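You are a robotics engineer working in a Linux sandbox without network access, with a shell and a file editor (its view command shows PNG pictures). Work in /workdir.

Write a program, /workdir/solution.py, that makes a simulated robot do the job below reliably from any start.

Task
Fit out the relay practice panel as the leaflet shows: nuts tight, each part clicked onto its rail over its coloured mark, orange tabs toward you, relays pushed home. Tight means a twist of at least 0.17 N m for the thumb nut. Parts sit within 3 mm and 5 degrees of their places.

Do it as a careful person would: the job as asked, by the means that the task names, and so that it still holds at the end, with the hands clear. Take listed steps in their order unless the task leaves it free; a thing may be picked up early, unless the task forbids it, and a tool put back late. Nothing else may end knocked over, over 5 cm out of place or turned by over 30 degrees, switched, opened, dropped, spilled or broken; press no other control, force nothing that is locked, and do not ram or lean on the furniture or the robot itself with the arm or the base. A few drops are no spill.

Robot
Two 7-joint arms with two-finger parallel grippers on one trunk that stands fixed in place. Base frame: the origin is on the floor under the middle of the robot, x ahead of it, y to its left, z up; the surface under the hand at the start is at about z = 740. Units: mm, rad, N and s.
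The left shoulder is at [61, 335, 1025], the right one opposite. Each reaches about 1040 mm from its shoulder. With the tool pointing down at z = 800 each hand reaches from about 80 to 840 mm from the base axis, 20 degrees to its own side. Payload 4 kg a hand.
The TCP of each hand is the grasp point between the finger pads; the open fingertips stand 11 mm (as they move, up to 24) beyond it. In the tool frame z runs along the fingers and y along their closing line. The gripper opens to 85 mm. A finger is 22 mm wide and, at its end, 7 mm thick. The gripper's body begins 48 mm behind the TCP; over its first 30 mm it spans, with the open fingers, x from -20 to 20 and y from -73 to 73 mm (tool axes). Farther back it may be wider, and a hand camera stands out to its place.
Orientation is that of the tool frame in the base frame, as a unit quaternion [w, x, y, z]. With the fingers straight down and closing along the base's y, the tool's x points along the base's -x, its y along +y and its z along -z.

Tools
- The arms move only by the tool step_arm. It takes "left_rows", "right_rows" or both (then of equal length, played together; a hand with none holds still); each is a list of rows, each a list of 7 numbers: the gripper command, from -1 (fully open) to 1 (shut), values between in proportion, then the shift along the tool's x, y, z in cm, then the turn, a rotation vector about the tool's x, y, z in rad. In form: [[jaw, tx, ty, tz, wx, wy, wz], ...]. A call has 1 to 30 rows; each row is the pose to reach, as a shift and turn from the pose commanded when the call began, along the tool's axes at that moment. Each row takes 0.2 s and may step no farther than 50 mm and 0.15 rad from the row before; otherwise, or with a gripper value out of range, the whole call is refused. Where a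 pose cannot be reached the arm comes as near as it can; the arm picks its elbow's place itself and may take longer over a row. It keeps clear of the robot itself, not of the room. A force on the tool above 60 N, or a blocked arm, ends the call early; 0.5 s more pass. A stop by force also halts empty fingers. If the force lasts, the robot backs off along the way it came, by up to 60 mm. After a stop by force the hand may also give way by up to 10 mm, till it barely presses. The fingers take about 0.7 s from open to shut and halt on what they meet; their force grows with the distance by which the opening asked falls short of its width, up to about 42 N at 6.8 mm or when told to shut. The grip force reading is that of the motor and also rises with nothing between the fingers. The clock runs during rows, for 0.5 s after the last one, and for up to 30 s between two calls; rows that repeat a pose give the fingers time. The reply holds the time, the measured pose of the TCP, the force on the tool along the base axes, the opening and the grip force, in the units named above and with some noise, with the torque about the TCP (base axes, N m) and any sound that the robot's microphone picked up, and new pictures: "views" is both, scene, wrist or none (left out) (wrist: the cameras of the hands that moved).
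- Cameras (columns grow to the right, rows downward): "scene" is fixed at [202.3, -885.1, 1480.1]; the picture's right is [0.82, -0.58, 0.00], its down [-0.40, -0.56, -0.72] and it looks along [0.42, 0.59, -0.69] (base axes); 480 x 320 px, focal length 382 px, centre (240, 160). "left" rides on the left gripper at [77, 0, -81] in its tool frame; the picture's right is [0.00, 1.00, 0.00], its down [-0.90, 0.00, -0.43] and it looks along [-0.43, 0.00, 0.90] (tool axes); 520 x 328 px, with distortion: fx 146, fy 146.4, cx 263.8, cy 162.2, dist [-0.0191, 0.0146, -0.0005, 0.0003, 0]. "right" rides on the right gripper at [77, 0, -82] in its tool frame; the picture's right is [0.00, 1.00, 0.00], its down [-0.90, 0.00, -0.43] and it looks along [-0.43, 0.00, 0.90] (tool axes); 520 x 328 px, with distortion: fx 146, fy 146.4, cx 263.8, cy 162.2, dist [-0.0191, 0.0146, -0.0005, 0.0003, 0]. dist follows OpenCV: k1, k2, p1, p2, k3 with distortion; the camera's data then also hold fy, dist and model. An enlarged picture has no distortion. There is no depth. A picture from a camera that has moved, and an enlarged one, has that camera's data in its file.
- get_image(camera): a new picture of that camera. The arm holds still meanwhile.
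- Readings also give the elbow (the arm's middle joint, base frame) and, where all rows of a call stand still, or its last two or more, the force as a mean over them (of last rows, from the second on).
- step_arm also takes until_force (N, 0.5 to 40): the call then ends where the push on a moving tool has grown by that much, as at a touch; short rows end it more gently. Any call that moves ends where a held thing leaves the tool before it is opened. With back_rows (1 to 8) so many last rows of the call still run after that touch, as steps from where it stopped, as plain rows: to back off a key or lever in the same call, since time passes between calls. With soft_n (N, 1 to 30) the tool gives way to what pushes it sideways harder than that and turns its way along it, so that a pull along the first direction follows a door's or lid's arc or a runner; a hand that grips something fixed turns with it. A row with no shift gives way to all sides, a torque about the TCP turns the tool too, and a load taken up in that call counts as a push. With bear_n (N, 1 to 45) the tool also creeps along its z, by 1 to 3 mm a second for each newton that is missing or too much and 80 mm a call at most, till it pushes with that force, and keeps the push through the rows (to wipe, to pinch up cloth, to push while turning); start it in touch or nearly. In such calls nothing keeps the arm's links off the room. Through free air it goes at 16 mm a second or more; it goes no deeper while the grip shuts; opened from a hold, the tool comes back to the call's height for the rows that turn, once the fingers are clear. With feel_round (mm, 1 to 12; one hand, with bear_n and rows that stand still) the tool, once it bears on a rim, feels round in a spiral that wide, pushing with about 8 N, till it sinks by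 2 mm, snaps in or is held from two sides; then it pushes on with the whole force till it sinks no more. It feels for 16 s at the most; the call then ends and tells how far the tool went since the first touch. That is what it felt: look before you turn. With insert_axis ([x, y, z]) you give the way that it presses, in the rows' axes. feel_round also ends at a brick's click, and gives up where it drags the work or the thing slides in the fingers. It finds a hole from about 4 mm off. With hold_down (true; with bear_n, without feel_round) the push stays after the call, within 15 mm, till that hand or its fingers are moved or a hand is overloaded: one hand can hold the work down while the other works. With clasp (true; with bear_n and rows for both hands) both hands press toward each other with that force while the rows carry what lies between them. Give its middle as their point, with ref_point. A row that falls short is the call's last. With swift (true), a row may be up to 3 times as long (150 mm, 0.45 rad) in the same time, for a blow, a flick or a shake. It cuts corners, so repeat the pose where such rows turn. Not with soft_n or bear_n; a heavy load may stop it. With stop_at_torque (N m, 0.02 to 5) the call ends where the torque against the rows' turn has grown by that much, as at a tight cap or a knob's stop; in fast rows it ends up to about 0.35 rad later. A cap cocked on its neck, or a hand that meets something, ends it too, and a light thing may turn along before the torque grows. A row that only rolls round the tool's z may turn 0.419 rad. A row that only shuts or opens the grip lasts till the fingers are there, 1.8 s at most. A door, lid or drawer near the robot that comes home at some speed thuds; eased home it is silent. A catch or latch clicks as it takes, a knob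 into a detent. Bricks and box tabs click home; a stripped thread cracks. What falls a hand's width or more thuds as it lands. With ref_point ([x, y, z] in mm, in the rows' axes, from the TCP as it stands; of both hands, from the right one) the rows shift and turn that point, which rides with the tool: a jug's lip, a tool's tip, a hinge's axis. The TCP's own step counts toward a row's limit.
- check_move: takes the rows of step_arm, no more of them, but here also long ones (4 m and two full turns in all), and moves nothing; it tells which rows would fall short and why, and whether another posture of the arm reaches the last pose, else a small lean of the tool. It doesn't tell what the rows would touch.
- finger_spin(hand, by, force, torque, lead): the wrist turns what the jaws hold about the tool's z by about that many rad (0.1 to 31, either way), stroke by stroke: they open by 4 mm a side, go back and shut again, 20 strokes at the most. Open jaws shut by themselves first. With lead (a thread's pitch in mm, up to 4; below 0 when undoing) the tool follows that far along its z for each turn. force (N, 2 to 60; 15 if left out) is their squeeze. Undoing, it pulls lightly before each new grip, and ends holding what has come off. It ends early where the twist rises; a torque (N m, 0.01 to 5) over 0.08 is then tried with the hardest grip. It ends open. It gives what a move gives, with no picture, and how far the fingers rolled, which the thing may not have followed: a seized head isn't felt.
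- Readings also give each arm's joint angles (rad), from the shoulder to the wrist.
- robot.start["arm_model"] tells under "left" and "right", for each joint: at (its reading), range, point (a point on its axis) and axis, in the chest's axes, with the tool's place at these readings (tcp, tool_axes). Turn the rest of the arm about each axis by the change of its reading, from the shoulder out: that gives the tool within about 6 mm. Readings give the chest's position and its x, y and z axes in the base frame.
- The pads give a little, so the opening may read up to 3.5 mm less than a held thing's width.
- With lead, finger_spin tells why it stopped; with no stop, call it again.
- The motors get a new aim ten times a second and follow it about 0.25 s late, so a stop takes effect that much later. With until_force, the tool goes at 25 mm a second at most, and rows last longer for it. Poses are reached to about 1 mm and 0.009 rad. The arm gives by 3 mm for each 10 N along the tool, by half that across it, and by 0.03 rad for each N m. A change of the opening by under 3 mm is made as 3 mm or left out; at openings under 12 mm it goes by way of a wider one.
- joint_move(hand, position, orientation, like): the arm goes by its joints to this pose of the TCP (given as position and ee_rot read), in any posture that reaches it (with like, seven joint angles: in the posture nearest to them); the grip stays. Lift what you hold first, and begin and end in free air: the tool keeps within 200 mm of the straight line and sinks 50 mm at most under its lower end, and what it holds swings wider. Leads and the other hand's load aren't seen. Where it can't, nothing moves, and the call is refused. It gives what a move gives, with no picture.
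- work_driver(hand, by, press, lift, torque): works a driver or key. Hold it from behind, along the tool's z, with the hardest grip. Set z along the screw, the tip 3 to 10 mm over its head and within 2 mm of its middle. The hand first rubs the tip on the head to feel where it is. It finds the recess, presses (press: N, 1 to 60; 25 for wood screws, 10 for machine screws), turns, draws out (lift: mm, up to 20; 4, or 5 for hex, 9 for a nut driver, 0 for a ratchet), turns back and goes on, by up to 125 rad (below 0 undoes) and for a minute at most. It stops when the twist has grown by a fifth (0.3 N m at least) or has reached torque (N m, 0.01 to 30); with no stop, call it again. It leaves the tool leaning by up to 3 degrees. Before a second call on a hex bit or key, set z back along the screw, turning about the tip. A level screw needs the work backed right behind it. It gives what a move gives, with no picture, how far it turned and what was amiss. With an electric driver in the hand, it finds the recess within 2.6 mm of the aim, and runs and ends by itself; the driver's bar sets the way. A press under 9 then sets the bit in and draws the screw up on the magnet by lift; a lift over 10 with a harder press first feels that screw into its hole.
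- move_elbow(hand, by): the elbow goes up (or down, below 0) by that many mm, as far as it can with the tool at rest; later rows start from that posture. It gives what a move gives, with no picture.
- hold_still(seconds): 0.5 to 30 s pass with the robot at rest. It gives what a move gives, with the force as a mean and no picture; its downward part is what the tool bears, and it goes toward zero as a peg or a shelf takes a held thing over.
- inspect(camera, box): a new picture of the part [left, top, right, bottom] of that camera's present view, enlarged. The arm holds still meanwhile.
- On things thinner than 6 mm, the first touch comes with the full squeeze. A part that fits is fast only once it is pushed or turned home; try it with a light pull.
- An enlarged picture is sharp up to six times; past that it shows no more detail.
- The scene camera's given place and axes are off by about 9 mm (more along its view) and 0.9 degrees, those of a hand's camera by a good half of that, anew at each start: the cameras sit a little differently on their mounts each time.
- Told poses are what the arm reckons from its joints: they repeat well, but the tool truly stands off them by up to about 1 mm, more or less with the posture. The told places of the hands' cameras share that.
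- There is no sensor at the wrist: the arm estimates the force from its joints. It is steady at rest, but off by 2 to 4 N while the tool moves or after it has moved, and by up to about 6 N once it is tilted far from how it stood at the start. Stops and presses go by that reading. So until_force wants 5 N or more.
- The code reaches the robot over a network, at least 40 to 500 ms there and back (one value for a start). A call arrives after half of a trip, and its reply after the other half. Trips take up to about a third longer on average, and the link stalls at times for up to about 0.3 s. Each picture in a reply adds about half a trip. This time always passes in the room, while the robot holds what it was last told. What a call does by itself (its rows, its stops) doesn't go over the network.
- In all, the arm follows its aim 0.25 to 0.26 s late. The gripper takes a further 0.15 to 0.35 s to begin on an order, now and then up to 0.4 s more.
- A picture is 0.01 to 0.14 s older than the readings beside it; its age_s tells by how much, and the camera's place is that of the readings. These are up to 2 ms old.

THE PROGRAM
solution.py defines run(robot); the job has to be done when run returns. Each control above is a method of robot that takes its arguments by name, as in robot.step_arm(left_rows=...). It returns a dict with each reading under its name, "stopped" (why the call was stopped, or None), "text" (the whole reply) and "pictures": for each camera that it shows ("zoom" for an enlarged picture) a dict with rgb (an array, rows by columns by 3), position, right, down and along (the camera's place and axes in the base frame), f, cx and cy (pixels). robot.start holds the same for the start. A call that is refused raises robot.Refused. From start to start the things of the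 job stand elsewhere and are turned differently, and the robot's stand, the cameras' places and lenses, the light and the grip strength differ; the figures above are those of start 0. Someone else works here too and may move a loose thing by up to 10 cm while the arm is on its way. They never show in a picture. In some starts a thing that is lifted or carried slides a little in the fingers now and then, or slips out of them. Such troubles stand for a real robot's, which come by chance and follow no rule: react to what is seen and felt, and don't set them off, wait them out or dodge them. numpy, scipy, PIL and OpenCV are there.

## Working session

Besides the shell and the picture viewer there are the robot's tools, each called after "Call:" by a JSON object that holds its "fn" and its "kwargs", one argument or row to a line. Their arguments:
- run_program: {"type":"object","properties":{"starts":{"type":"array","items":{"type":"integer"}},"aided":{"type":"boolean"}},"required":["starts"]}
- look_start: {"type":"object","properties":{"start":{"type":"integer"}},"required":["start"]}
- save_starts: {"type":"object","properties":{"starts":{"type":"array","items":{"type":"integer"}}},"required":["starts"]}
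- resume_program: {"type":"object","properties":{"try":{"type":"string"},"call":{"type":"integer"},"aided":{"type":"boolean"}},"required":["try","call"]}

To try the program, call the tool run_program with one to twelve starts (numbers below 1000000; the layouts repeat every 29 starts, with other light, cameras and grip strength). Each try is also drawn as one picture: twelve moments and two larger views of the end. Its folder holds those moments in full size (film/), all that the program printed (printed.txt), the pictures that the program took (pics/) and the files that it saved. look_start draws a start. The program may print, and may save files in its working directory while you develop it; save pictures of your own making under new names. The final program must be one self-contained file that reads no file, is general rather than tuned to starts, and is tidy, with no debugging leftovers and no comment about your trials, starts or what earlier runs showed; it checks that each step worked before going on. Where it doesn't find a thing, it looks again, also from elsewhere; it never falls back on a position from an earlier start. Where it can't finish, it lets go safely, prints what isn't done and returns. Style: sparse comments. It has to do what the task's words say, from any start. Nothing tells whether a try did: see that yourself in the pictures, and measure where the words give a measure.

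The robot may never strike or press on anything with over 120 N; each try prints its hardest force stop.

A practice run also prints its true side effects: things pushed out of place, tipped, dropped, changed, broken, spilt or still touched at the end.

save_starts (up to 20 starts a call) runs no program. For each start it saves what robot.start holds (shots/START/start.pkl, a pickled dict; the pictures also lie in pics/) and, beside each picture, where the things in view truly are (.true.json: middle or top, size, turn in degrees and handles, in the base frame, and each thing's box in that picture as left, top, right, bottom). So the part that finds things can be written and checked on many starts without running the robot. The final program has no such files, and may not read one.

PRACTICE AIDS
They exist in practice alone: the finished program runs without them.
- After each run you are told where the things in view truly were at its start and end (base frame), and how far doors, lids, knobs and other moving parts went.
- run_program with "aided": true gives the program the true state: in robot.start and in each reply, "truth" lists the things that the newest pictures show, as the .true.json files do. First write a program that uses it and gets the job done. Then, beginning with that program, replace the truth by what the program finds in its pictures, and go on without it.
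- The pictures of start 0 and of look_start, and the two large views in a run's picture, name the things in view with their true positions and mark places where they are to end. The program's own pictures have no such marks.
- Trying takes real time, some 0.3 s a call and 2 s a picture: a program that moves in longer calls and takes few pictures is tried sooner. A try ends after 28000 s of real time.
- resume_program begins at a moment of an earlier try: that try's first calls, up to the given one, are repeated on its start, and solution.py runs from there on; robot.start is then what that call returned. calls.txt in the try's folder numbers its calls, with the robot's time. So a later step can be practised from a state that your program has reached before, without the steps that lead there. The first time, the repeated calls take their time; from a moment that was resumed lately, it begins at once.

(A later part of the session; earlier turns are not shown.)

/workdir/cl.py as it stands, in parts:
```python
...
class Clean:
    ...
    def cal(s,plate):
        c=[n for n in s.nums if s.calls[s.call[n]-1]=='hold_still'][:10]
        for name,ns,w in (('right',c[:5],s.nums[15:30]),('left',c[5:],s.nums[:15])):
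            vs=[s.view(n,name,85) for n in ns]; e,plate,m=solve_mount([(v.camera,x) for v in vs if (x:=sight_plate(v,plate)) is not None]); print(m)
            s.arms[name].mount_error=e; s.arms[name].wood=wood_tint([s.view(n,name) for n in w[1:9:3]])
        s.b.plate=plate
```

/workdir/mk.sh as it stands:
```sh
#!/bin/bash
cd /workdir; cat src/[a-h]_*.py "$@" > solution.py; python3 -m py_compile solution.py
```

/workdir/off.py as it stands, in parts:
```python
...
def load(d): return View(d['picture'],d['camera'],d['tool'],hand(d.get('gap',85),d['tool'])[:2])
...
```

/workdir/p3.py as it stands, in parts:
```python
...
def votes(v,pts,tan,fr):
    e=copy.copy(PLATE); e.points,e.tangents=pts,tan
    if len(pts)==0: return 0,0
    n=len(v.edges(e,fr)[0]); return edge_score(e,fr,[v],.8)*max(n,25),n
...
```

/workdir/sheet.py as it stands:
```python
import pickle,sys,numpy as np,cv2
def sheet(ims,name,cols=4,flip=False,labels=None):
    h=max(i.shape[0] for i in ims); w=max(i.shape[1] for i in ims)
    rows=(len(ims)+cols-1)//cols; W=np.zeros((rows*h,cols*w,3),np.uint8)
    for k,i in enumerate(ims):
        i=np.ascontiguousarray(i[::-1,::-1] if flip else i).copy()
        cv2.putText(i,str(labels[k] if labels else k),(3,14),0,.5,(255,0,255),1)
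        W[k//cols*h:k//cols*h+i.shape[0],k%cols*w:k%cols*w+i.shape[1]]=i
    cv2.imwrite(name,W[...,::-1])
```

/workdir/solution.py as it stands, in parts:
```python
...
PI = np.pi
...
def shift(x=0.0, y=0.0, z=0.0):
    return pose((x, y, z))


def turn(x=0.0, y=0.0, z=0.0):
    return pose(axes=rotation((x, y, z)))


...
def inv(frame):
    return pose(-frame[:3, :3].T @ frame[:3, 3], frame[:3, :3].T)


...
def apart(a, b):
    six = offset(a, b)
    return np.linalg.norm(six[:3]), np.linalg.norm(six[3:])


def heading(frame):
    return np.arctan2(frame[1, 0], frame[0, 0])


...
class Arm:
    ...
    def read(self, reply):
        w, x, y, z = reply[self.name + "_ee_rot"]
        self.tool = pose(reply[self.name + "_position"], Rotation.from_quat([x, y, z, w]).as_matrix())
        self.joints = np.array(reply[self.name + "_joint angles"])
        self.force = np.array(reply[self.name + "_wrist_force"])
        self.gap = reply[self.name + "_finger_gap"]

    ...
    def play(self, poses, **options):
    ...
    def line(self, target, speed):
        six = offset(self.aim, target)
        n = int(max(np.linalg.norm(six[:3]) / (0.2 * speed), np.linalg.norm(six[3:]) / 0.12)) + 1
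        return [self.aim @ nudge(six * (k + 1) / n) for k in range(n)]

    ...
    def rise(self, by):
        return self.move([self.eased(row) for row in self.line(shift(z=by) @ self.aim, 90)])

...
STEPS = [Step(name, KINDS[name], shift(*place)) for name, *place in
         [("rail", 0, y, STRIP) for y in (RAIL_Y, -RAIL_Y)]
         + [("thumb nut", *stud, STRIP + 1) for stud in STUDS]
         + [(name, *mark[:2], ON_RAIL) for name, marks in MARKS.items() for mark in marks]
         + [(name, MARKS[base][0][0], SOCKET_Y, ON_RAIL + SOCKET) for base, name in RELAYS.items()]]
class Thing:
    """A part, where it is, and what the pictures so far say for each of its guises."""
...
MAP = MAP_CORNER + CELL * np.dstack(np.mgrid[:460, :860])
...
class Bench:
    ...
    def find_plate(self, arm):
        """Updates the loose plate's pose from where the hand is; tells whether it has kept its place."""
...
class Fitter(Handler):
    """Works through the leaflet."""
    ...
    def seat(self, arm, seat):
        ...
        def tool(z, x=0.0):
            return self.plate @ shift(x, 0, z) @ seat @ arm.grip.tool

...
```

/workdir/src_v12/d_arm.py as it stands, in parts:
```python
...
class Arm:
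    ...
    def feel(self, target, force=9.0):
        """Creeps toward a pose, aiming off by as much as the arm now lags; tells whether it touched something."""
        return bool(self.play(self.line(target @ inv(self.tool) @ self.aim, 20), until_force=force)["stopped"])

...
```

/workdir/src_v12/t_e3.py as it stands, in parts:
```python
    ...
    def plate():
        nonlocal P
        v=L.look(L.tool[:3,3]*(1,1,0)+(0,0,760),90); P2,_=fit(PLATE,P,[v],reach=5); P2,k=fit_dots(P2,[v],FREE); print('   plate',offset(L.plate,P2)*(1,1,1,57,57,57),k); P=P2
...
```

```bash
cd /workdir && cat src/d_arm.py; sed -n 150,228p src/d_kinds.py; sed -n 1120,1150p runs/048_start126/calls.txt | cut -c1-220
```

```text
# ---------------------------------------------------------------- arms

DOWN = turn(y=PI)
OPEN = 85.0


def floats(values):
    return [float(v) for v in values]


class Chain:
    """Kinematics of one arm."""

    def __init__(self, start, name):
        model = start["arm_model"][name]
        chest = pose(start["chest position"], np.array(start["chest axes"]).T)
        self.zero = np.array(model["at"])
        self.low, self.high = np.array(model["range"]).T
        self.points = apply(chest, model["point"])
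        self.axes = unit(np.array(model["axis"]) @ chest[:3, :3].T)
        self.tool = chest @ pose(model["tcp"], np.array(model["tool_axes"]).T)
        self.shoulder = self.points[1]
        self.wrist = apply(inv(self.tool), self.points[5])
        self.shortest, self.longest = 260, np.linalg.norm(np.diff(self.points[1::2], axis=0), axis=1).sum() - 12

    def forward(self, joints):
        frame, points, axes = np.eye(4), np.zeros((7, 3)), np.zeros((7, 3))
        for i, (point, axis) in enumerate(zip(self.points, self.axes)):
            points[i], axes[i] = frame[:3, :3] @ point + frame[:3, 3], frame[:3, :3] @ axis
            frame[:3, :3] = frame[:3, :3] @ rotation(axis * (joints[i] - self.zero[i]))
            frame[:3, 3] = points[i] - frame[:3, :3] @ point
        return frame @ self.tool, points, axes

    def stretch(self, target):
        return np.linalg.norm(apply(target, self.wrist) - self.shoulder)

    def spans(self, target):
        return self.shortest < self.stretch(target) < self.longest

    def drawn_in(self, target):
        """A tool pose, shifted just enough to lie within the arm's span."""
        stretch = self.stretch(target)
        outward = unit(apply(target, self.wrist) - self.shoulder)
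        return pose(outward * (np.clip(stretch, self.shortest, self.longest) - stretch)) @ target

    def descend(self, target, joints, elbow):
        joints = np.array(joints, float)
        for _ in range(40):
            tool, points, axes = self.forward(joints)
            miss = np.r_[(target - tool)[:3, 3] / 400, rotvec(target[:3, :3] @ tool[:3, :3].T), elbow - joints[2]]
            if abs(miss).max() < 1e-3:
                return wrap(joints)
            slope = np.vstack([np.cross(axes, tool[:3, 3] - points).T / 400, axes.T, np.eye(7)[2]])
            step = np.linalg.solve(slope.T @ slope + 1e-3 * np.eye(7), slope.T @ miss)
            joints += step * min(1, 0.6 / (abs(step[:6]).max() + 1e-9))
            joints[3] = max(joints[3], 0.15)
        return None

    def solve(self, target):
        """Joint angles for a tool pose with the elbow up and room at every joint, or None."""
        if not self.spans(target):
            return None
        for elbow in (-0.5, -0.9, -0.1, -1.3, 0.3):
            joints = self.descend(target, (0, 0.7, elbow, 1.4, 0.3, 1.1, 0), elbow)
            if joints is None:
                continue
            flipped = wrap(joints * (1, 1, 1, 1, 1, -1, 1) + (0, 0, 0, 0, PI, 0, PI))
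            joints = flipped if joints[5] < 0 else joints
            room = np.minimum(joints - self.low, self.high - joints)
            if (room > (0.15, 0.15, 0.15, 0.08, 0.2, 0.08, 0.15)).all() and joints[5] > 0.25 and joints[1] < 1.45:
                return joints
        return None


class Arm:
    """One arm with its gripper and camera."""

    def __init__(self, robot, name):
        self.robot, self.name = robot, name
        self.side = 1 if name == "left" else -1
        self.chain = Chain(robot.start, name)
        self.read(robot.start)
        self.aim = self.tool
        self.asked = OPEN
        self.lens = robot.start["pictures"][name]
        self.mount = inv(self.tool) @ told_pose(self.lens)
        self.mount_error = np.eye(4)
        self.wood = np.zeros(3)
        self.home = shift(400, self.side * 450, 1030) @ turn(z=self.side * 1.5) @ DOWN
        self.load = self.grip = None
        self.clicked = False

    @property
    def held(self):
        return self.tool @ inv(self.grip.tool)

    def bodies(self, tool):
        """The hand at a pose, with what it holds."""
        held = [(self.load.shape, tool @ inv(self.grip.tool))] if self.load else []
        return hand(max(self.gap, self.asked), tool) + held

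    def reaches(self, tool):
        return self.side * tool[1, 3] > -260 and self.chain.solve(tool) is not None

    def eased(self, tool, pivot=None):
        """A tool pose, leant just enough to lie within the arm's length."""
        pivot = tool[:3, 3] if pivot is None else pivot
        axis = unit(np.cross(pivot - self.chain.shoulder, Z))
        leant = (pose(pivot, rotation(axis * lean)) @ pose(-pivot) @ tool for lean in np.arange(0, 1, 0.02))
        return next(filter(self.chain.spans, leant), tool)

    def route(self, target, joints, curve, detour):
        """Rows to a target, turning as the joints would. curve: 0 is a straight line, 1 the joints' own arc."""
        ends = ((self.joints, self.aim), (joints, target))
        errors = [offset(self.chain.forward(angles)[0], tool) for angles, tool in ends]
        rows = [self.aim, self.aim]
        for k in np.linspace(0, 1, 241):
            turned = self.chain.forward(mix(self.joints, joints, k))[0] @ nudge(mix(*errors, k))
            place = mix(mix(self.aim, target, k), turned, curve)[:3, 3] + min(1, 5 * k, 5 - 5 * k) * np.array(detour)
            row = self.chain.drawn_in(pose(place, turned[:3, :3]))
            if (np.array(apart(rows[-2], row)) < (46, 0.14)).all():
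                rows.pop()
            rows.append(row)
        return rows[1:]

    def read(self, reply):
        w, x, y, z = reply[self.name + "_ee_rot"]
        self.tool = pose(reply[self.name + "_position"], Rotation.from_quat([x, y, z, w]).as_matrix())
        self.joints = np.array(reply[self.name + "_joint angles"])
        self.force = np.array(reply[self.name + "_wrist_force"])
        self.gap = reply[self.name + "_finger_gap"]

    def call(self, control, **arguments):
        try:
            reply = getattr(self.robot, control)(**arguments)
        except self.robot.Refused as refusal:
            raise Trouble(f"{control} was refused: {refusal}") from refusal
        if self.name + "_position" in reply:
            self.read(reply)
        self.clicked |= any(sound in reply["text"] for sound in ("snap", "click"))
        return reply

    def rest(self, seconds=0.5):
        return self.call("hold_still", seconds=seconds)

    def play(self, poses, **options):
        jaw = 1 - 2 * self.asked / OPEN
        for first in range(0, len(poses), 30):
            batch = poses[first:first + 30]
            rows = [floats([jaw, *offset(self.aim, p) / (10, 10, 10, 1, 1, 1)]) for p in batch]
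            reply = self.call("step_arm", **{self.name + "_rows": rows}, **options)
            short = "out of reach" in reply["text"]
            self.aim = self.tool if reply["stopped"] or short else batch[-1]
            if short and apart(self.tool, batch[-1])[0] > 3 and not reply["stopped"]:
                raise Trouble(f"the {self.name} arm fell short")
            if reply["stopped"]:
                break
        return reply

    def move(self, poses):
        """Plays rows that should meet nothing."""
        reply = self.play(poses)
        if reply["stopped"]:
            raise Trouble(f"the {self.name} arm stopped: {reply['stopped']}")
        return reply

    def line(self, target, speed):
        six = offset(self.aim, target)
        n = int(max(np.linalg.norm(six[:3]) / (0.2 * speed), np.linalg.norm(six[3:]) / 0.12)) + 1
        return [self.aim @ nudge(six * (k + 1) / n) for k in range(n)]

    def glide(self, target, speed=100.0):
        return self.move(self.line(target, speed))

    def feel(self, target, force=9.0):
        """Creeps toward a pose, aiming off by as much as the arm now lags; tells whether it touched something."""
        return bool(self.play(self.line(target @ inv(self.tool) @ self.aim, 20), until_force=force)["stopped"])

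    def approach(self, *targets):
        """Creeps through poses where nothing should be touched."""
        for target in targets:
            if self.feel(target) and apart(self.tool, target)[0] > 2:
                raise Trouble(f"the {self.name} hand met something")

    def rise(self, by):
        return self.move([self.eased(row) for row in self.line(shift(z=by) @ self.aim, 90)])

    def swing(self, target):
        x, y, z, w = Rotation.from_matrix(target[:3, :3]).as_quat()
        reply = self.call("joint_move", hand=self.name, position=floats(target[:3, 3]),
                          orientation=floats((w, x, y, z)), like=floats(self.chain.solve(target)))
        self.aim = self.tool if reply["stopped"] else target
        return reply

    def set_gap(self, gap):
        self.asked = float(np.clip(gap, 0, OPEN))
        return self.play([self.aim] * 2)

    def look(self, point, radius, blockers=()):
        """An enlarged picture that shows radius mm around a point."""
        local = apply(inv(self.tool @ self.mount @ self.mount_error), point)
        depth = max(local[2], 30)
        size = np.array(self.lens["rgb"].shape[1::-1])
        high = np.clip(self.lens["f"] * radius * np.linalg.norm(local) / depth ** 2, size[1] / 12, size[1] / 2.1)
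        half = size / size[1] * high
        middle = np.clip(self.lens["f"] * local[:2] / depth + (self.lens["cx"], self.lens["cy"]), half, size - half)
        reply = self.call("inspect", camera=self.name, box=floats([*(middle - half), *(middle + half)]))
        picture = reply["pictures"]["zoom"]
        told = told_pose(picture)
        self.tool = told @ inv(self.mount)
        return View(picture, told @ self.mount_error, self.tool, [*hand(self.gap, self.tool)[:2], *blockers], self.wood)

    def viewpoint(self, point, distance, yaw, lean=0.0):
        """The tool pose, leaning forward by lean, that sees a point well clear of the fingers."""
        axes = turn(z=self.side * yaw) @ turn(y=-lean) @ DOWN
        sight = distance * np.array([0, -np.sin(0.3), np.cos(0.3)])
        return self.eased(pose(point - apply(axes @ self.mount, sight)) @ axes, np.array(point, float))
    "rail": Kind(RAIL, (-0.1, 0.15, -0.3), (0.2, 0.3, 2), ([UPRIGHT], [OVERTURNED]),
                 [grip for x in (0, -35, 35) for grip in pinch(Y, -Z, (x, 0, 1), 35, abs(x) / 25)]
                 + pinch(Y, Z, (35, 0, 5), 27, 1) + pinch(Y, Z, (35, 0, 12), 35), twins=HALF_TURN),
    "thumb nut": Kind(NUT, (0.15, -0.6, -0.65), (0.2, 0.35, 0.9), ([UPRIGHT, OVERTURNED], [ON_SIDE, turn(y=1.08)]),
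                      [grip for way in ring(1, 0, n=12)[:6] for grip in pinch(way, -Z, 8.5 * Z, 23, corner=3)
                       + pinch(way, Z, 5.5 * Z, 14, corner=6.5)]
                      + [grip for grip in side_pinch(Y, X, 4, -5.5, 14) if -0.3 < grip.tool[2, 2] < 0.1],
                      twins=[turn(z=a) for a in np.arange(4) * PI / 2]),
    "circuit breaker": Kind(BREAKER, (-0.12, 0.2, 0.1), (0.12, 0.15, 0.45), ([UPRIGHT, ON_SIDE], []),
                            pinch(X, -Z, 42 * Z, 17.5) + pinch(Y, -Z, 53 * Z, 44.6, 1.5)
                            + side_pinch(Y, X, 6, 63, 44.6),
                            guises=HALF_TURN, cues=[patch_cue(spots((-4, 0, 4), (14, 16), (67.8,)), (3, 0, 0), -0.7),
                                                    patch_cue(spots((-5.8, 0, 5.8), (-13, -11), (73, 76.5)), *DARK)]),
    "earth bar": Kind(EARTH_BAR, (-0.82, -0.39, -0.25), (0.45, 0.3, 0.6), ([ON_SIDE, UPRIGHT], []),
                      pinch(X, -Z, 13 * Z, 16) + pinch(Y, -Z, 13 * Z, 56, 1.5) + side_pinch(Y, X, 5.5, 13, 56)
                      + side_pinch(Z, X, 5.5, 22.7, 30, 1), twins=HALF_TURN),
    "red block": block_kind((0.9, 0.13, -0.9), (0.5, 0.3, 0.8)),
    "grey block": block_kind((-0.15, 0.24, -0.17), (0.12, 0.15, 0.5)),
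    "blue block": block_kind((-0.63, 0.75, -0.45), (0.35, 0.35, 0.6)),
    "narrow black base": base_kind(NARROW_BASE, (-0.06, 0.11, -1.3), (0.15, 0.2, 0.5)),
    "blue base": base_kind(NARROW_BASE, (-0.58, 0.72, -0.48), (0.35, 0.35, 0.6)),
    "wide black base": base_kind(WIDE_BASE, (-0.06, 0.11, -1.3), (0.15, 0.2, 0.5)),
    "grey base": base_kind(WIDE_BASE, (-0.13, 0.22, -0.3), (0.15, 0.2, 0.35)),
    "clear relay": relay_kind(CLEAR_RELAY, (-0.04, 0.09, -0.48), (0.15, 0.2, 0.6), patch_cue(
        np.vstack([spots((-10.3, 0, 10.3), (-11, -3, 2.5, 11), (0, 3)), spots((-5, 5), (-13.25, 13.25), (3,))]),
        *DARK)),
    "amber relay": relay_kind(AMBER_RELAY, (0.3, -0.55, -0.62), (0.2, 0.35, 0.6),
                              patch_cue(spots((-9, -2, 2, 9), (-11, -3, 2.5, 11), (0,)), (-2, 2, -1), -0.2)),
    "timer": relay_kind(TIMER, (-0.085, 0.075, 0.25), (0.1, 0.15, 0.4), patch_cue(
        np.vstack([spots((-8.2, -4, 0, 4, 8.2), (-4,), (48, 50.6)), spots((0,), (-12.2, 4.2), (48,))]), *DARK)),
}
CHANNEL_KIND = Kind(CHANNEL, (0.3, 0.35, -0.35), (0.2, 0.2, 0.6), ([UPRIGHT], []), [])

Step = collections.namedtuple("Step", "name kind seat")
ON_RAIL = STRIP + 7.5 - FOOT
SOCKET_Y = -47.3
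RELAYS = {"narrow black base": "clear relay", "blue base": "clear relay",
          "wide black base": "amber relay", "grey base": "timer"}
STEPS = [Step(name, KINDS[name], shift(*place)) for name, *place in
         [("rail", 0, y, STRIP) for y in (RAIL_Y, -RAIL_Y)]
         + [("thumb nut", *stud, STRIP + 1) for stud in STUDS]
         + [(name, *mark[:2], ON_RAIL) for name, marks in MARKS.items() for mark in marks]
         + [(name, MARKS[base][0][0], SOCKET_Y, ON_RAIL + SOCKET) for base, name in RELAYS.items()]]


class Thing:
    """A part, where it is, and what the pictures so far say for each of its guises."""

    def __init__(self, kind, frame, likeness=0.0, views=()):
        self.kind, self.shape, self.frame = kind, kind.shape, frame
        self.likeness, self.views = likeness, views
        self.votes = np.zeros(len(kind.guises))
        self.refused = self.in_doubt = False
        self.moves = 0

    @property
    def body(self):
        return self.shape, self.frame

    @property
    def middle(self):
        return apply(self.frame, self.shape.middle)

    def orient(self, views):
        """Turns the pose the way round that the cues favour; tells whether that changed it."""
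        for view, cue in itertools.product(views, self.kind.cues):
            self.votes += view.scale(self.middle) * np.array([cue(self.shape, self.frame @ guise, view)
                                                              for guise in self.kind.guises])
        best = int(self.votes.argmax())
        self.frame = self.frame @ self.kind.guises[best]
        self.votes = self.votes[np.arange(len(self.votes)) ^ best]
        return best != 0

    def refuse(self):
        """Notes that the part would not go home. A relay that may be the wrong way round is first tried the other."""
        self.in_doubt = self.refused or pin_cue not in self.kind.cues or self.votes[0] > self.votes[1] + 40
        self.refused = True
        if not self.in_doubt:
            self.votes[1] = self.votes[0] + 30
1120 2608.9 s step_arm
1121 2610.7 s step_arm
1122 2610.9 s inspect
1123 2611.4 s inspect
1124 2618.8 s step_arm
1125 2624.1 s step_arm
1126 2630.1 s step_arm
1127 2630.4 s inspect
1128 2631.3 s inspect
1129 2632.9 s step_arm
1130 2635.5 s step_arm
1131 2635.7 s inspect
1132 2636.5 s inspect
1133 2637.9 s step_arm
1134 2638.9 s step_arm
1135 2640.5 s step_arm
1136 2642.0 s step_arm
1137 2643.4 s step_arm
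1138 2644.8 s step_arm
1139 2646.2 s step_arm
1140 2647.6 s step_arm
1141 2649.0 s step_arm
1142 2650.6 s step_arm
1143 2652.4 s step_arm
1144 2652.7 s inspect
1145 2654.3 s hold_still
1146 2655.5 s hold_still
1147 2656.9 s step_arm
1148 2660.5 s step_arm
1149 2663.2 s step_arm
1150 2663.5 s inspect
```

```bash
cd /workdir && export OMP_NUM_THREADS=1 && ./mk.sh && cat off.py && cat > s1.py <<'E'
from cl import *
import base64
c=Clean('048_start126')
t=json.load(open('shots/126/pics/000_scene.true.json')) if os.path.exists('shots/126/pics/000_scene.true.json') else None
print(glob.glob('shots/126/*'),glob.glob('shots/126/pics/*'))
for x in (t if isinstance(t,list) else t.get('things',t)):
    if 'plate' in str(x)[:80] or 'panel' in str(x)[:80]: print(x)
E
python3 s1.py; cp solution_v12_clean.py.bak solution.py; cat runs/049*/printed.txt
```

```text
import pickle,time,glob,sys
exec(''.join(open(f).read() for f in sorted(glob.glob('/workdir/src/[a-h]_*.py'))))
from sheet import sheet
np.set_printoptions(precision=2,suppress=True,linewidth=200)
def load(d): return View(d['picture'],d['camera'],d['tool'],hand(d.get('gap',85),d['tool'])[:2])
def draw(v,items,im=None,k=1):
    im=cv2.resize(v.rgb,None,fx=k,fy=k,interpolation=cv2.INTER_CUBIC) if im is None else im
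    for s,T in items:
        for u in v.edges(s,T)[1]: cv2.circle(im,tuple(((u+.5)*k-.5).round().astype(int)),0,(0,255,0),-1)
    return im
import json
def pic(run,n,E,name='left',s=0,gap=85):
    f=glob.glob(f'/workdir/runs/{run}/pics/{n:03d}_zoom.json')[0]; p=json.load(open(f)); p['rgb']=cv2.imread(f[:-4]+'png')[...,::-1].copy()
    st=pickle.load(open(f'/workdir/shots/{s}/start.pkl','rb'))
    class R: start=st
    a=Arm(R,name); told=told_pose(p); tool=told@inv(a.mount)
    return View(p,told@E,tool,hand(gap,tool)[:2])
def ortho(v,T,o,a,b,ha,hb,k=6,grid=5):
    A=np.arange(-ha*k,ha*k+1)/k; B=np.arange(hb*k,-hb*k-1,-1)/k
    im=sample(v.rgb,v.project(apply(T,np.array(o,float)+A[None,:,None]*np.array(a)+B[:,None,None]*np.array(b)))).copy()
    for i in np.nonzero(A%grid==0)[0]:
        for j in np.nonzero(B%grid==0)[0]: cv2.circle(im,(int(i),int(j)),1,(255,0,255) if A[i]==0 or B[j]==0 else (0,255,0),-1)
    return im
def survey(s):
    cal=pickle.load(open(f'runs/cal{s}.pkl','rb')); D=pickle.load(open(f'runs/008_start{s}/data.pkl','rb')); vs=[]
    for n,d in D['survey']:
        v=load(d); v.camera=v.camera@cal[n]; v.arm=n; vs.append(v)
    return vs,cal['left_plate'],D['truth']
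def prep(vs):
    for n in ('left','right'):
        my=[v for v in vs if v.arm==n]; w=wood_tint(my[1::3])
        for v in my: v.wood=w
NAME={k:n for n,k in KINDS.items()}
def records(run,files=6):
    out=[]
    for n in sorted(glob.glob(f'/workdir/runs/{run}/data*.pkl'))[:files]:
        f=open(n,'rb')
        while True:
            try: out.append(pickle.load(f))
            except EOFError: break
    return out
def V(d):
    v=View(dict(rgb=cv2.imdecode(d['png'],1),f=d['f'],cx=d['c'][0]+.5,cy=d['c'][1]+.5),d['camera'],d['tool'],hand(d['gap'],d['tool'])[:2]+[(globals()[n],f) for n,f in d['blockers']],d['wood']); v.truth=d['truth']; v.n=d['n']; v.gap=d['gap']; return v
def grid(ims,name='v/a.png',cols=3):
    h,w=max(i.shape[0] for i in ims),max(i.shape[1] for i in ims); W=np.zeros(((len(ims)+cols-1)//cols*h,min(cols,len(ims))*w,3),np.uint8)
    for k,i in enumerate(ims): W[k//cols*h:k//cols*h+i.shape[0],k%cols*w:k%cols*w+i.shape[1]]=i
    cv2.imwrite('/workdir/'+name,W[...,::-1])
def bench(run):
    d=[d for t,d in records(run) if t=='bench'][0]
    class R: start=d['start']
    b=(globals().get('Fitter') or globals().get('Planner') or Bench)(R); b.plate=d['plate']; b.top=d['top']; b.fixtures=[(globals()[n],f) for n,f in d['fixtures']]; b.loose=[]
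    for n,f,v,l in d['loose']: t=Thing(KINDS[n],f,l); t.votes=v; b.loose.append(t)
    for a,(e,w) in zip(b.arms,d['arms']): a.mount_error=e; a.wood=w; a.tool=a.aim=a.home; a.joints=a.chain.solve(a.home)
    b.truth=d['start'].get('truth'); return b
cv2.setNumThreads(1)
['shots/126/start.pkl', 'shots/126/pics'] ['shots/126/pics/000_scene.png', 'shots/126/pics/000_left.json', 'shots/126/pics/000_left.png', 'shots/126/pics/000_scene.json', 'shots/126/pics/000_scene.true.json', 'shots/126/pics/000_right.true.json', 'shots/126/pics/000_right.png', 'shots/126/pics/000_left.true.json', 'shots/126/pics/000_right.json']
{'name': 'perforated plate', 'centre': [530.0, 90.0, 760.0], 'size': [250.0, 200.0, 40.0], 'yaw': -90.0, 'tilt': 0, 'foot_top_z': [740.0, 780.0], 'box': [198, 108, 297, 192]}
right [ 0.  0. -1.] [ 1.   -0.01  0.  ]
[484.3, 69.5, 840.6] [0.0, -0.4, -0.9] 28.0 48.9 stopped in row 4 (right hand): the force on the tool changed by as much as was asked; the commanded pose now lies on the row's line, as far along as the tool got []
[484.3, 69.4, 840.6] [-1.7, -0.5, 4.5] 28.0 48.6 None []
[484.2, 69.3, 840.6] [-1.5, -1.1, 10.2] 28.0 49.2 None []
[484.2, 69.4, 840.6] [-3.1, -2.8, 16.5] 28.0 49.1 None []
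[484.3, 69.4, 840.5] [-4.6, -4.5, 22.7] 28.0 48.9 None []
[484.2, 69.4, 840.5] [-4.5, -5.3, 28.5] 28.0 48.6 None []
[484.1, 68.9, 837.9] [-4.0, -3.9, 29.2] 28.0 48.8 None []
[484.1, 69.1, 835.4] [-3.3, -4.8, 31.8] 28.0 48.9 None ['heard: snap']
```

```bash
cd /workdir && export OMP_NUM_THREADS=1 && cat > s1.py <<'E'
from cl import *
import base64
c=Clean('048_start126')
c.cal(shift(530,90,760)@turn(z=-PI/2))
print(c.b.plate)
st=pickle.load(open('shots/126/start.pkl','rb'))
st={k:v for k,v in st.items() if k!='truth'}
st['pictures']={n:{k:(v.tolist() if isinstance(v,np.ndarray) else v) for k,v in p.items() if k!='rgb'} for n,p in st['pictures'].items() if n!='scene'}
D=dict(start=st,cal={n:(a.mount_error.tolist(),a.wood.tolist()) for n,a in c.arms.items()},plate=c.b.plate.tolist())
txt=json.dumps(D,default=lambda o:o.tolist())
open('src/t_e9.py','w').write('''

import json
D=json.loads(%r)
def run(robot):
    st=D['start']
    for p in st['pictures'].values(): p['rgb']=np.zeros((328,520,3),np.uint8)
    class Proxy:
        start=st
        def __getattr__(s,n):
            f=getattr(robot,n)
            if n!='step_arm': return f
            def g(**k):
                r=f(**k); print('  ',r['right_position'],r['right_wrist_force'],r['right_finger_gap'],str(r['stopped'])[:60],[l for l in r['text'].splitlines() if 'heard' in l]); return r
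            return g
    b=Fitter(Proxy())
    for a in b.arms:
        a.read(robot.start); a.aim=a.tool; a.mount_error,a.wood=map(np.array,D['cal'][a.name]); a.asked=a.gap
    b.plate=np.array(D['plate']); b.top=np.ones(MAP.shape[:2],bool)
    b.fitted=[Thing(s.kind,s.seat) for s in STEPS[:18]]
    step=STEPS[18]; print(step.name); arm=b.arms[1]; arm.asked=0
    thing=Thing(step.kind,b.plate@step.seat@shift(z=5.2)); thing.votes[0]=100
    g=inv(thing.frame)@arm.tool
    grip=min(step.kind.grips,key=lambda k:np.dot(apart(k.tool,g),(1,50))); print(apart(grip.tool,g),grip.width)
    arm.load,arm.grip=thing,dataclasses.replace(grip,tool=g)
    arm.rise(60); b.find_plate(arm)
    push=b.push_home; n=[0]
    def half(arm,unloaded,height,wary=False):
        n[0]+=1; print('push',n[0],height,wary)
        if n[0]>1: return push(arm,unloaded,height,wary)
        start=arm.tool[2,3]
        for _ in range(40):
            load=arm.force-unloaded
            if arm.clicked or start-arm.tool[2,3]>1 or load[2]>45: break
            deeper=shift(*0.15*load[:2],-(3 if load[2]<15 else 1))@arm.aim
            arm.play(arm.line(deeper,12)+[deeper])
        arm.play(arm.line(arm.tool,30)); return arm.clicked
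    b.push_home=half
    stays=b.plate_stays
    def said(arm):
        r=stays(arm); print('plate stays',r); return r
    b.plate_stays=said
    print('seat ->',b.seat(arm,step.seat), b.plate[:3,3], heading(b.plate))
''' % txt)
E
python3 s1.py && ./mk.sh src/t_e9.py
```

```text
0.674149122807459
0.42470250454352604
[[  0.     1.    -0.   530.18]
 [ -1.     0.    -0.    90.03]
 [ -0.     0.     1.   759.98]
 [  0.     0.     0.     1.  ]]
```

Call:
{"fn": "resume_program", "kwargs": {
  "try": "048_start126",
  "call": 1135
}}

```text
start 126: the program ran to its end; ended at 2689 s after 36 calls; force stops 0; side effects: none; picture: runs/052_start126/film.png
truly, at the start (base frame, mm): perforated plate middle [530.0, 90.0, 760.0], turned -90.0 degrees; mounting rail middle [556.0, 271.0, 760.0], turned 4.0 degrees; mounting rail middle [551.0, 341.0, 760.0], turned 4.0 degrees; thumb nut middle [415.0, 604.0, 749.0], turned -38.0 degrees; thumb nut middle [387.0, 386.0, 749.0], turned 148.0 degrees; thumb nut middle [543.0, 582.0, 749.0], turned 142.0 degrees; thumb nut middle [606.0, 413.0, 749.0], turned 70.0 degrees; wide black relay base middle [723.0, -340.0, 754.0], turned 53.0 degrees; narrow black relay base middle [367.0, 6.0, 751.0], turned -19.0 degrees; grey relay base middle [391.0, -280.0, 754.0], turned -104.0 degrees; blue relay base middle [449.0, -181.0, 751.0], turned -72.0 degrees; circuit breaker middle [610.0, 483.0, 778.0], turned -63.0 degrees; earth bar middle [487.0, 477.0, 748.0], turned -170.0 degrees; grey terminal block middle [625.0, -163.0, 746.0], turned -158.0 degrees; blue terminal block middle [709.0, -178.0, 746.0], turned -21.0 degrees; red terminal block middle [397.0, -393.0, 746.0], turned -79.0 degrees
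truly, at the end (base frame, mm): perforated plate middle [529.0, 89.0, 760.0], turned -91.0 degrees; mounting rail middle [576.0, 88.0, 767.0], turned -91.0 degrees; mounting rail middle [482.0, 90.0, 767.0], turned 89.0 degrees; thumb nut middle [577.0, 196.0, 773.0], turned -179.0 degrees; thumb nut middle [480.0, -18.0, 773.0], turned 151.0 degrees; thumb nut middle [483.0, 198.0, 773.0], turned 48.0 degrees; thumb nut middle [574.0, -20.0, 773.0], turned -11.0 degrees; wide black relay base middle [479.0, 69.0, 777.0], turned -91.0 degrees; narrow black relay base middle [480.0, 158.0, 777.0], turned -91.0 degrees; grey relay base middle [478.0, 22.0, 777.0], turned -91.0 degrees; blue relay base middle [479.0, 115.0, 777.0], turned -91.0 degrees; circuit breaker middle [577.0, 158.0, 801.0], turned -91.0 degrees; earth bar middle [575.0, 22.0, 782.0], turned 90.0 degrees; grey terminal block middle [576.0, 95.0, 786.0], turned 89.0 degrees; blue terminal block middle [576.0, 69.0, 786.0], turned 89.0 degrees; red terminal block middle [576.0, 108.0, 786.0], turned 89.0 degrees
amber relay
(np.float64(1.5335787708410717), np.float64(0.008782404658432698)) 26.8
   [484.3, 68.9, 901.6] [-1.4, -1.7, -1.4] 28.0 None []
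   [486.3, 69.0, 930.9] [0.8, -1.0, -0.9] 28.0 None []
   [485.0, 68.2, 889.9] [-1.1, -3.2, -0.4] 28.0 None []
   [484.4, 68.3, 856.2] [-1.6, -1.4, -0.6] 28.0 None []
   [484.8, 69.7, 852.4] [-1.3, -1.3, -1.7] 28.0 None []
   [484.0, 68.5, 848.2] [-0.6, 0.1, -1.5] 28.0 None []
   [484.6, 69.4, 840.7] [-0.4, 1.4, -0.5] 28.0 stopped in row 4 (right hand): the force on the tool changed []
push 1 5.593243071142069 True
   [484.6, 69.4, 840.7] [-1.6, 0.1, 3.7] 28.0 None []
   [484.5, 69.4, 840.5] [-1.3, -0.6, 7.6] 28.0 None []
   [484.5, 69.5, 840.5] [-2.4, -1.9, 12.6] 28.0 None []
   [484.6, 69.5, 840.5] [-3.5, -3.1, 17.1] 28.0 None []
   [484.6, 69.6, 840.5] [-3.9, -3.5, 18.8] 28.0 None []
   [484.4, 69.0, 840.5] [-3.4, -2.0, 19.7] 28.0 None []
   [484.4, 68.9, 840.5] [-3.6, -1.9, 21.1] 28.0 None []
   [484.2, 68.6, 840.5] [-2.8, -1.8, 22.4] 28.0 None []
   [484.1, 68.8, 838.6] [-2.8, -2.6, 21.2] 28.0 None []
   [483.9, 68.7, 838.6] [-0.8, 1.4, -1.3] 28.0 None []
   [481.6, 68.5, 838.6] [-2.1, -2.9, -5.4] 28.0 stopped in row 4 (right hand): the force on the tool changed []
   [481.7, 68.5, 838.6] [-5.2, -4.0, -3.4] 28.0 None []
push 2 3.5011947687881957 False
   [481.8, 68.4, 838.6] [-5.5, -5.1, 2.3] 28.0 None []
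   [481.7, 68.4, 838.6] [-7.0, -5.4, 8.4] 28.0 None []
   [481.5, 68.3, 838.5] [-6.8, -5.8, 14.0] 28.0 None []
   [481.3, 68.1, 838.5] [-6.7, -5.5, 19.4] 28.0 None []
   [481.2, 68.0, 838.4] [-7.4, -6.5, 24.7] 28.0 None []
   [481.1, 67.9, 838.0] [-7.4, -5.4, 27.7] 28.0 None []
   [480.9, 67.7, 835.8] [-6.4, -5.6, 31.4] 28.0 None ['heard: snap']
   [481.0, 67.7, 835.8] [-2.8, -1.2, -4.6] 28.0 None []
   [481.0, 67.7, 835.9] [0.7, -1.8, 0.0] 36.8 None []
   [481.6, 67.1, 932.8] [-1.1, -2.9, -2.4] 36.8 None []
seat -> True [529.82723003  89.46854591 759.86723035] -1.586447386059339
```

```bash
cd /workdir && python3 - <<'E'
s=open('src/t_e9.py').read()
s=s.replace("    stays=b.plate_stays\n","    feel=arm.feel\n    arm.feel=lambda t,force=9.0: feel(t,25 if n[0]==1 and t[2,3]>arm.tool[2,3]+5 else force)\n    stays=b.plate_stays\n")
open('src/t_e9.py','w').write(s)
E
./mk.sh src/t_e9.py
```

```text
(no output)
```

Call:
{"fn": "resume_program", "kwargs": {
  "try": "048_start126",
  "call": 1135
}}

```text
start 126: the program ran to its end; ended at 2699 s after 44 calls; force stops 0; side effects: none; picture: runs/053_start126/film.png
truly, at the start (base frame, mm): perforated plate middle [530.0, 90.0, 760.0], turned -90.0 degrees; mounting rail middle [556.0, 271.0, 760.0], turned 4.0 degrees; mounting rail middle [551.0, 341.0, 760.0], turned 4.0 degrees; thumb nut middle [415.0, 604.0, 749.0], turned -38.0 degrees; thumb nut middle [387.0, 386.0, 749.0], turned 148.0 degrees; thumb nut middle [543.0, 582.0, 749.0], turned 142.0 degrees; thumb nut middle [606.0, 413.0, 749.0], turned 70.0 degrees; wide black relay base middle [723.0, -340.0, 754.0], turned 53.0 degrees; narrow black relay base middle [367.0, 6.0, 751.0], turned -19.0 degrees; grey relay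 base middle [391.0, -280.0, 754.0], turned -104.0 degrees; blue relay base middle [449.0, -181.0, 751.0], turned -72.0 degrees; circuit breaker middle [610.0, 483.0, 778.0], turned -63.0 degrees; earth bar middle [487.0, 477.0, 748.0], turned -170.0 degrees; grey terminal block middle [625.0, -163.0, 746.0], turned -158.0 degrees; blue terminal block middle [709.0, -178.0, 746.0], turned -21.0 degrees; red terminal block middle [397.0, -393.0, 746.0], turned -79.0 degrees
truly, at the end (base frame, mm): perforated plate middle [529.0, 90.0, 760.0], turned -91.0 degrees; mounting rail middle [577.0, 89.0, 767.0], turned -91.0 degrees; mounting rail middle [482.0, 90.0, 767.0], turned 89.0 degrees; thumb nut middle [578.0, 197.0, 773.0], turned -179.0 degrees; thumb nut middle [481.0, -18.0, 773.0], turned 151.0 degrees; thumb nut middle [484.0, 198.0, 773.0], turned 48.0 degrees; thumb nut middle [575.0, -19.0, 773.0], turned -11.0 degrees; wide black relay base middle [479.0, 69.0, 777.0], turned -91.0 degrees; narrow black relay base middle [480.0, 158.0, 777.0], turned -91.0 degrees; grey relay base middle [479.0, 22.0, 777.0], turned -91.0 degrees; blue relay base middle [480.0, 115.0, 777.0], turned -91.0 degrees; circuit breaker middle [577.0, 159.0, 801.0], turned -91.0 degrees; earth bar middle [576.0, 23.0, 782.0], turned 90.0 degrees; grey terminal block middle [577.0, 96.0, 786.0], turned 90.0 degrees; blue terminal block middle [576.0, 70.0, 786.0], turned 89.0 degrees; red terminal block middle [577.0, 109.0, 786.0], turned 90.0 degrees
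amber relay
(np.float64(1.5335787708410717), np.float64(0.008782404658432698)) 26.8
   [484.3, 68.9, 901.6] [-1.4, -1.7, -1.4] 28.0 None []
   [485.8, 69.4, 931.1] [0.4, -1.7, -0.9] 28.0 None []
   [484.7, 68.0, 889.9] [-0.2, -2.4, 0.0] 28.0 None []
   [484.1, 68.9, 856.6] [-0.6, -1.8, -0.1] 28.0 None []
   [484.4, 69.3, 852.6] [-1.0, -1.6, -1.1] 28.0 None []
   [484.3, 68.9, 847.5] [-2.4, -1.3, -0.6] 28.0 None []
   [484.6, 69.6, 840.8] [-1.4, 0.1, 0.6] 28.0 stopped in row 5 (right hand): the force on the tool changed []
push 1 5.654971669706811 True
   [484.6, 69.5, 840.8] [-2.8, 0.4, 5.1] 28.0 None []
   [484.6, 69.7, 840.8] [-4.0, -2.2, 10.0] 28.0 None []
   [484.6, 69.7, 840.7] [-4.9, -3.1, 14.6] 28.0 None []
   [484.6, 69.5, 840.7] [-3.8, -2.1, 15.8] 28.0 None []
   [484.5, 69.5, 840.7] [-3.9, -2.1, 15.7] 28.0 None []
   [484.5, 69.5, 840.7] [-4.1, -2.3, 17.1] 28.0 None []
   [484.4, 69.4, 840.7] [-3.3, -2.3, 20.0] 28.0 None []
   [484.4, 69.4, 840.7] [-3.4, -2.2, 19.9] 28.0 None []
   [484.4, 69.4, 840.6] [-3.6, -2.5, 21.3] 28.0 None []
   [484.4, 69.4, 840.6] [-3.9, -2.9, 22.8] 28.0 None []
   [484.4, 69.4, 840.5] [-4.3, -3.3, 24.5] 28.0 None []
   [484.3, 69.3, 840.5] [-3.3, -3.0, 25.8] 28.0 None []
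   [484.3, 69.2, 840.5] [-3.5, -3.3, 27.3] 28.0 None []
   [484.3, 69.1, 840.4] [-3.9, -2.6, 28.7] 28.0 None []
   [484.1, 69.1, 837.7] [-4.1, -3.0, 27.0] 28.0 None []
   [484.0, 69.0, 837.7] [0.1, 2.3, 0.3] 28.0 None []
   [484.0, 68.0, 853.5] [0.7, 0.6, -13.6] 28.0 None []
plate stays False
   [481.4, 68.5, 839.5] [-3.8, -2.1, -9.4] 28.0 stopped in row 5 (right hand): the force on the tool changed []
push 2 4.360919912977124 False
   [481.6, 68.5, 839.3] [-5.5, -3.7, -3.2] 28.0 None []
   [481.6, 68.5, 839.3] [-7.2, -5.4, 3.1] 28.0 None []
   [481.6, 68.3, 839.3] [-7.4, -6.6, 8.9] 28.0 None []
   [481.5, 68.2, 839.3] [-7.8, -7.3, 14.7] 28.0 None []
   [481.3, 68.1, 839.0] [-7.6, -7.8, 20.3] 28.0 None []
   [481.3, 68.1, 838.6] [-8.6, -8.0, 25.2] 28.0 None []
   [481.0, 67.7, 837.6] [-9.4, -7.7, 30.2] 28.0 None []
   [481.1, 67.9, 835.7] [-7.5, -6.6, 31.9] 28.0 None ['heard: snap']
   [481.8, 68.6, 835.6] [-5.7, -2.6, -9.1] 28.0 None []
   [483.1, 68.9, 836.1] [-0.7, -1.1, -1.0] 36.8 None []
   [482.8, 68.0, 930.1] [-0.8, -0.9, 0.0] 36.8 None []
seat -> True [530.45435482  90.1918899  759.69386094] -1.5827561176730256
```

```bash
cd /workdir && export OMP_NUM_THREADS=1 && ./mk.sh && awk 'length>120' solution.py; python3 -m pyflakes solution.py 2>&1 | head; wc -l solution.py; grep -n "print(\|open(\|pickle\|imwrite\|truth" solution.py; timeout 500 python3 dry.py runs/028_start43 | tail -5; cp solution.py solution_v13_clean.py.bak; rm -rf src_v13; cp -r src src_v13
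```

```text
python3.13: No module named pyflakes
2281 solution.py
1139:def footprint(items, margin=0.0):
1336:        rest = (mask & ~footprint([thing.body for thing in found], 17)).astype(np.float32)
1525:        leaflet = find_leaflet((clutter > 0.7) & (depth_in(self.top) > 3) & ~footprint(self.panel(), 15))
1531:        shown = (depth_in(self.top) > 3) & ~np.isnan(clutter) & ~footprint(known, 6)
1553:            mask &= ~footprint([patch, thing.body] if thing else [patch], 9)
1690:        free = np.minimum(depth_in(~footprint(self.obstacles(without))), depth_in(self.top) - 45)
1797:        blocked = footprint(self.fixtures + [thing.body for thing in self.loose])
2278:        print(f"Stopped: {trouble}. Not done:", "; ".join(name for name, _ in jobs))
2280:        print("The panel is fitted out.")
start43 41s 3445 rows ra:l1 thnu:l2 cibr:l0 eaba:l6 rebl:r3 grbl:r4 blbl:r4 nablba:r3 blba:l3 wiblba:r0 grba:r4 clre:r3 amre:r3 ti:r3 [slide 8/8 room 23]
```

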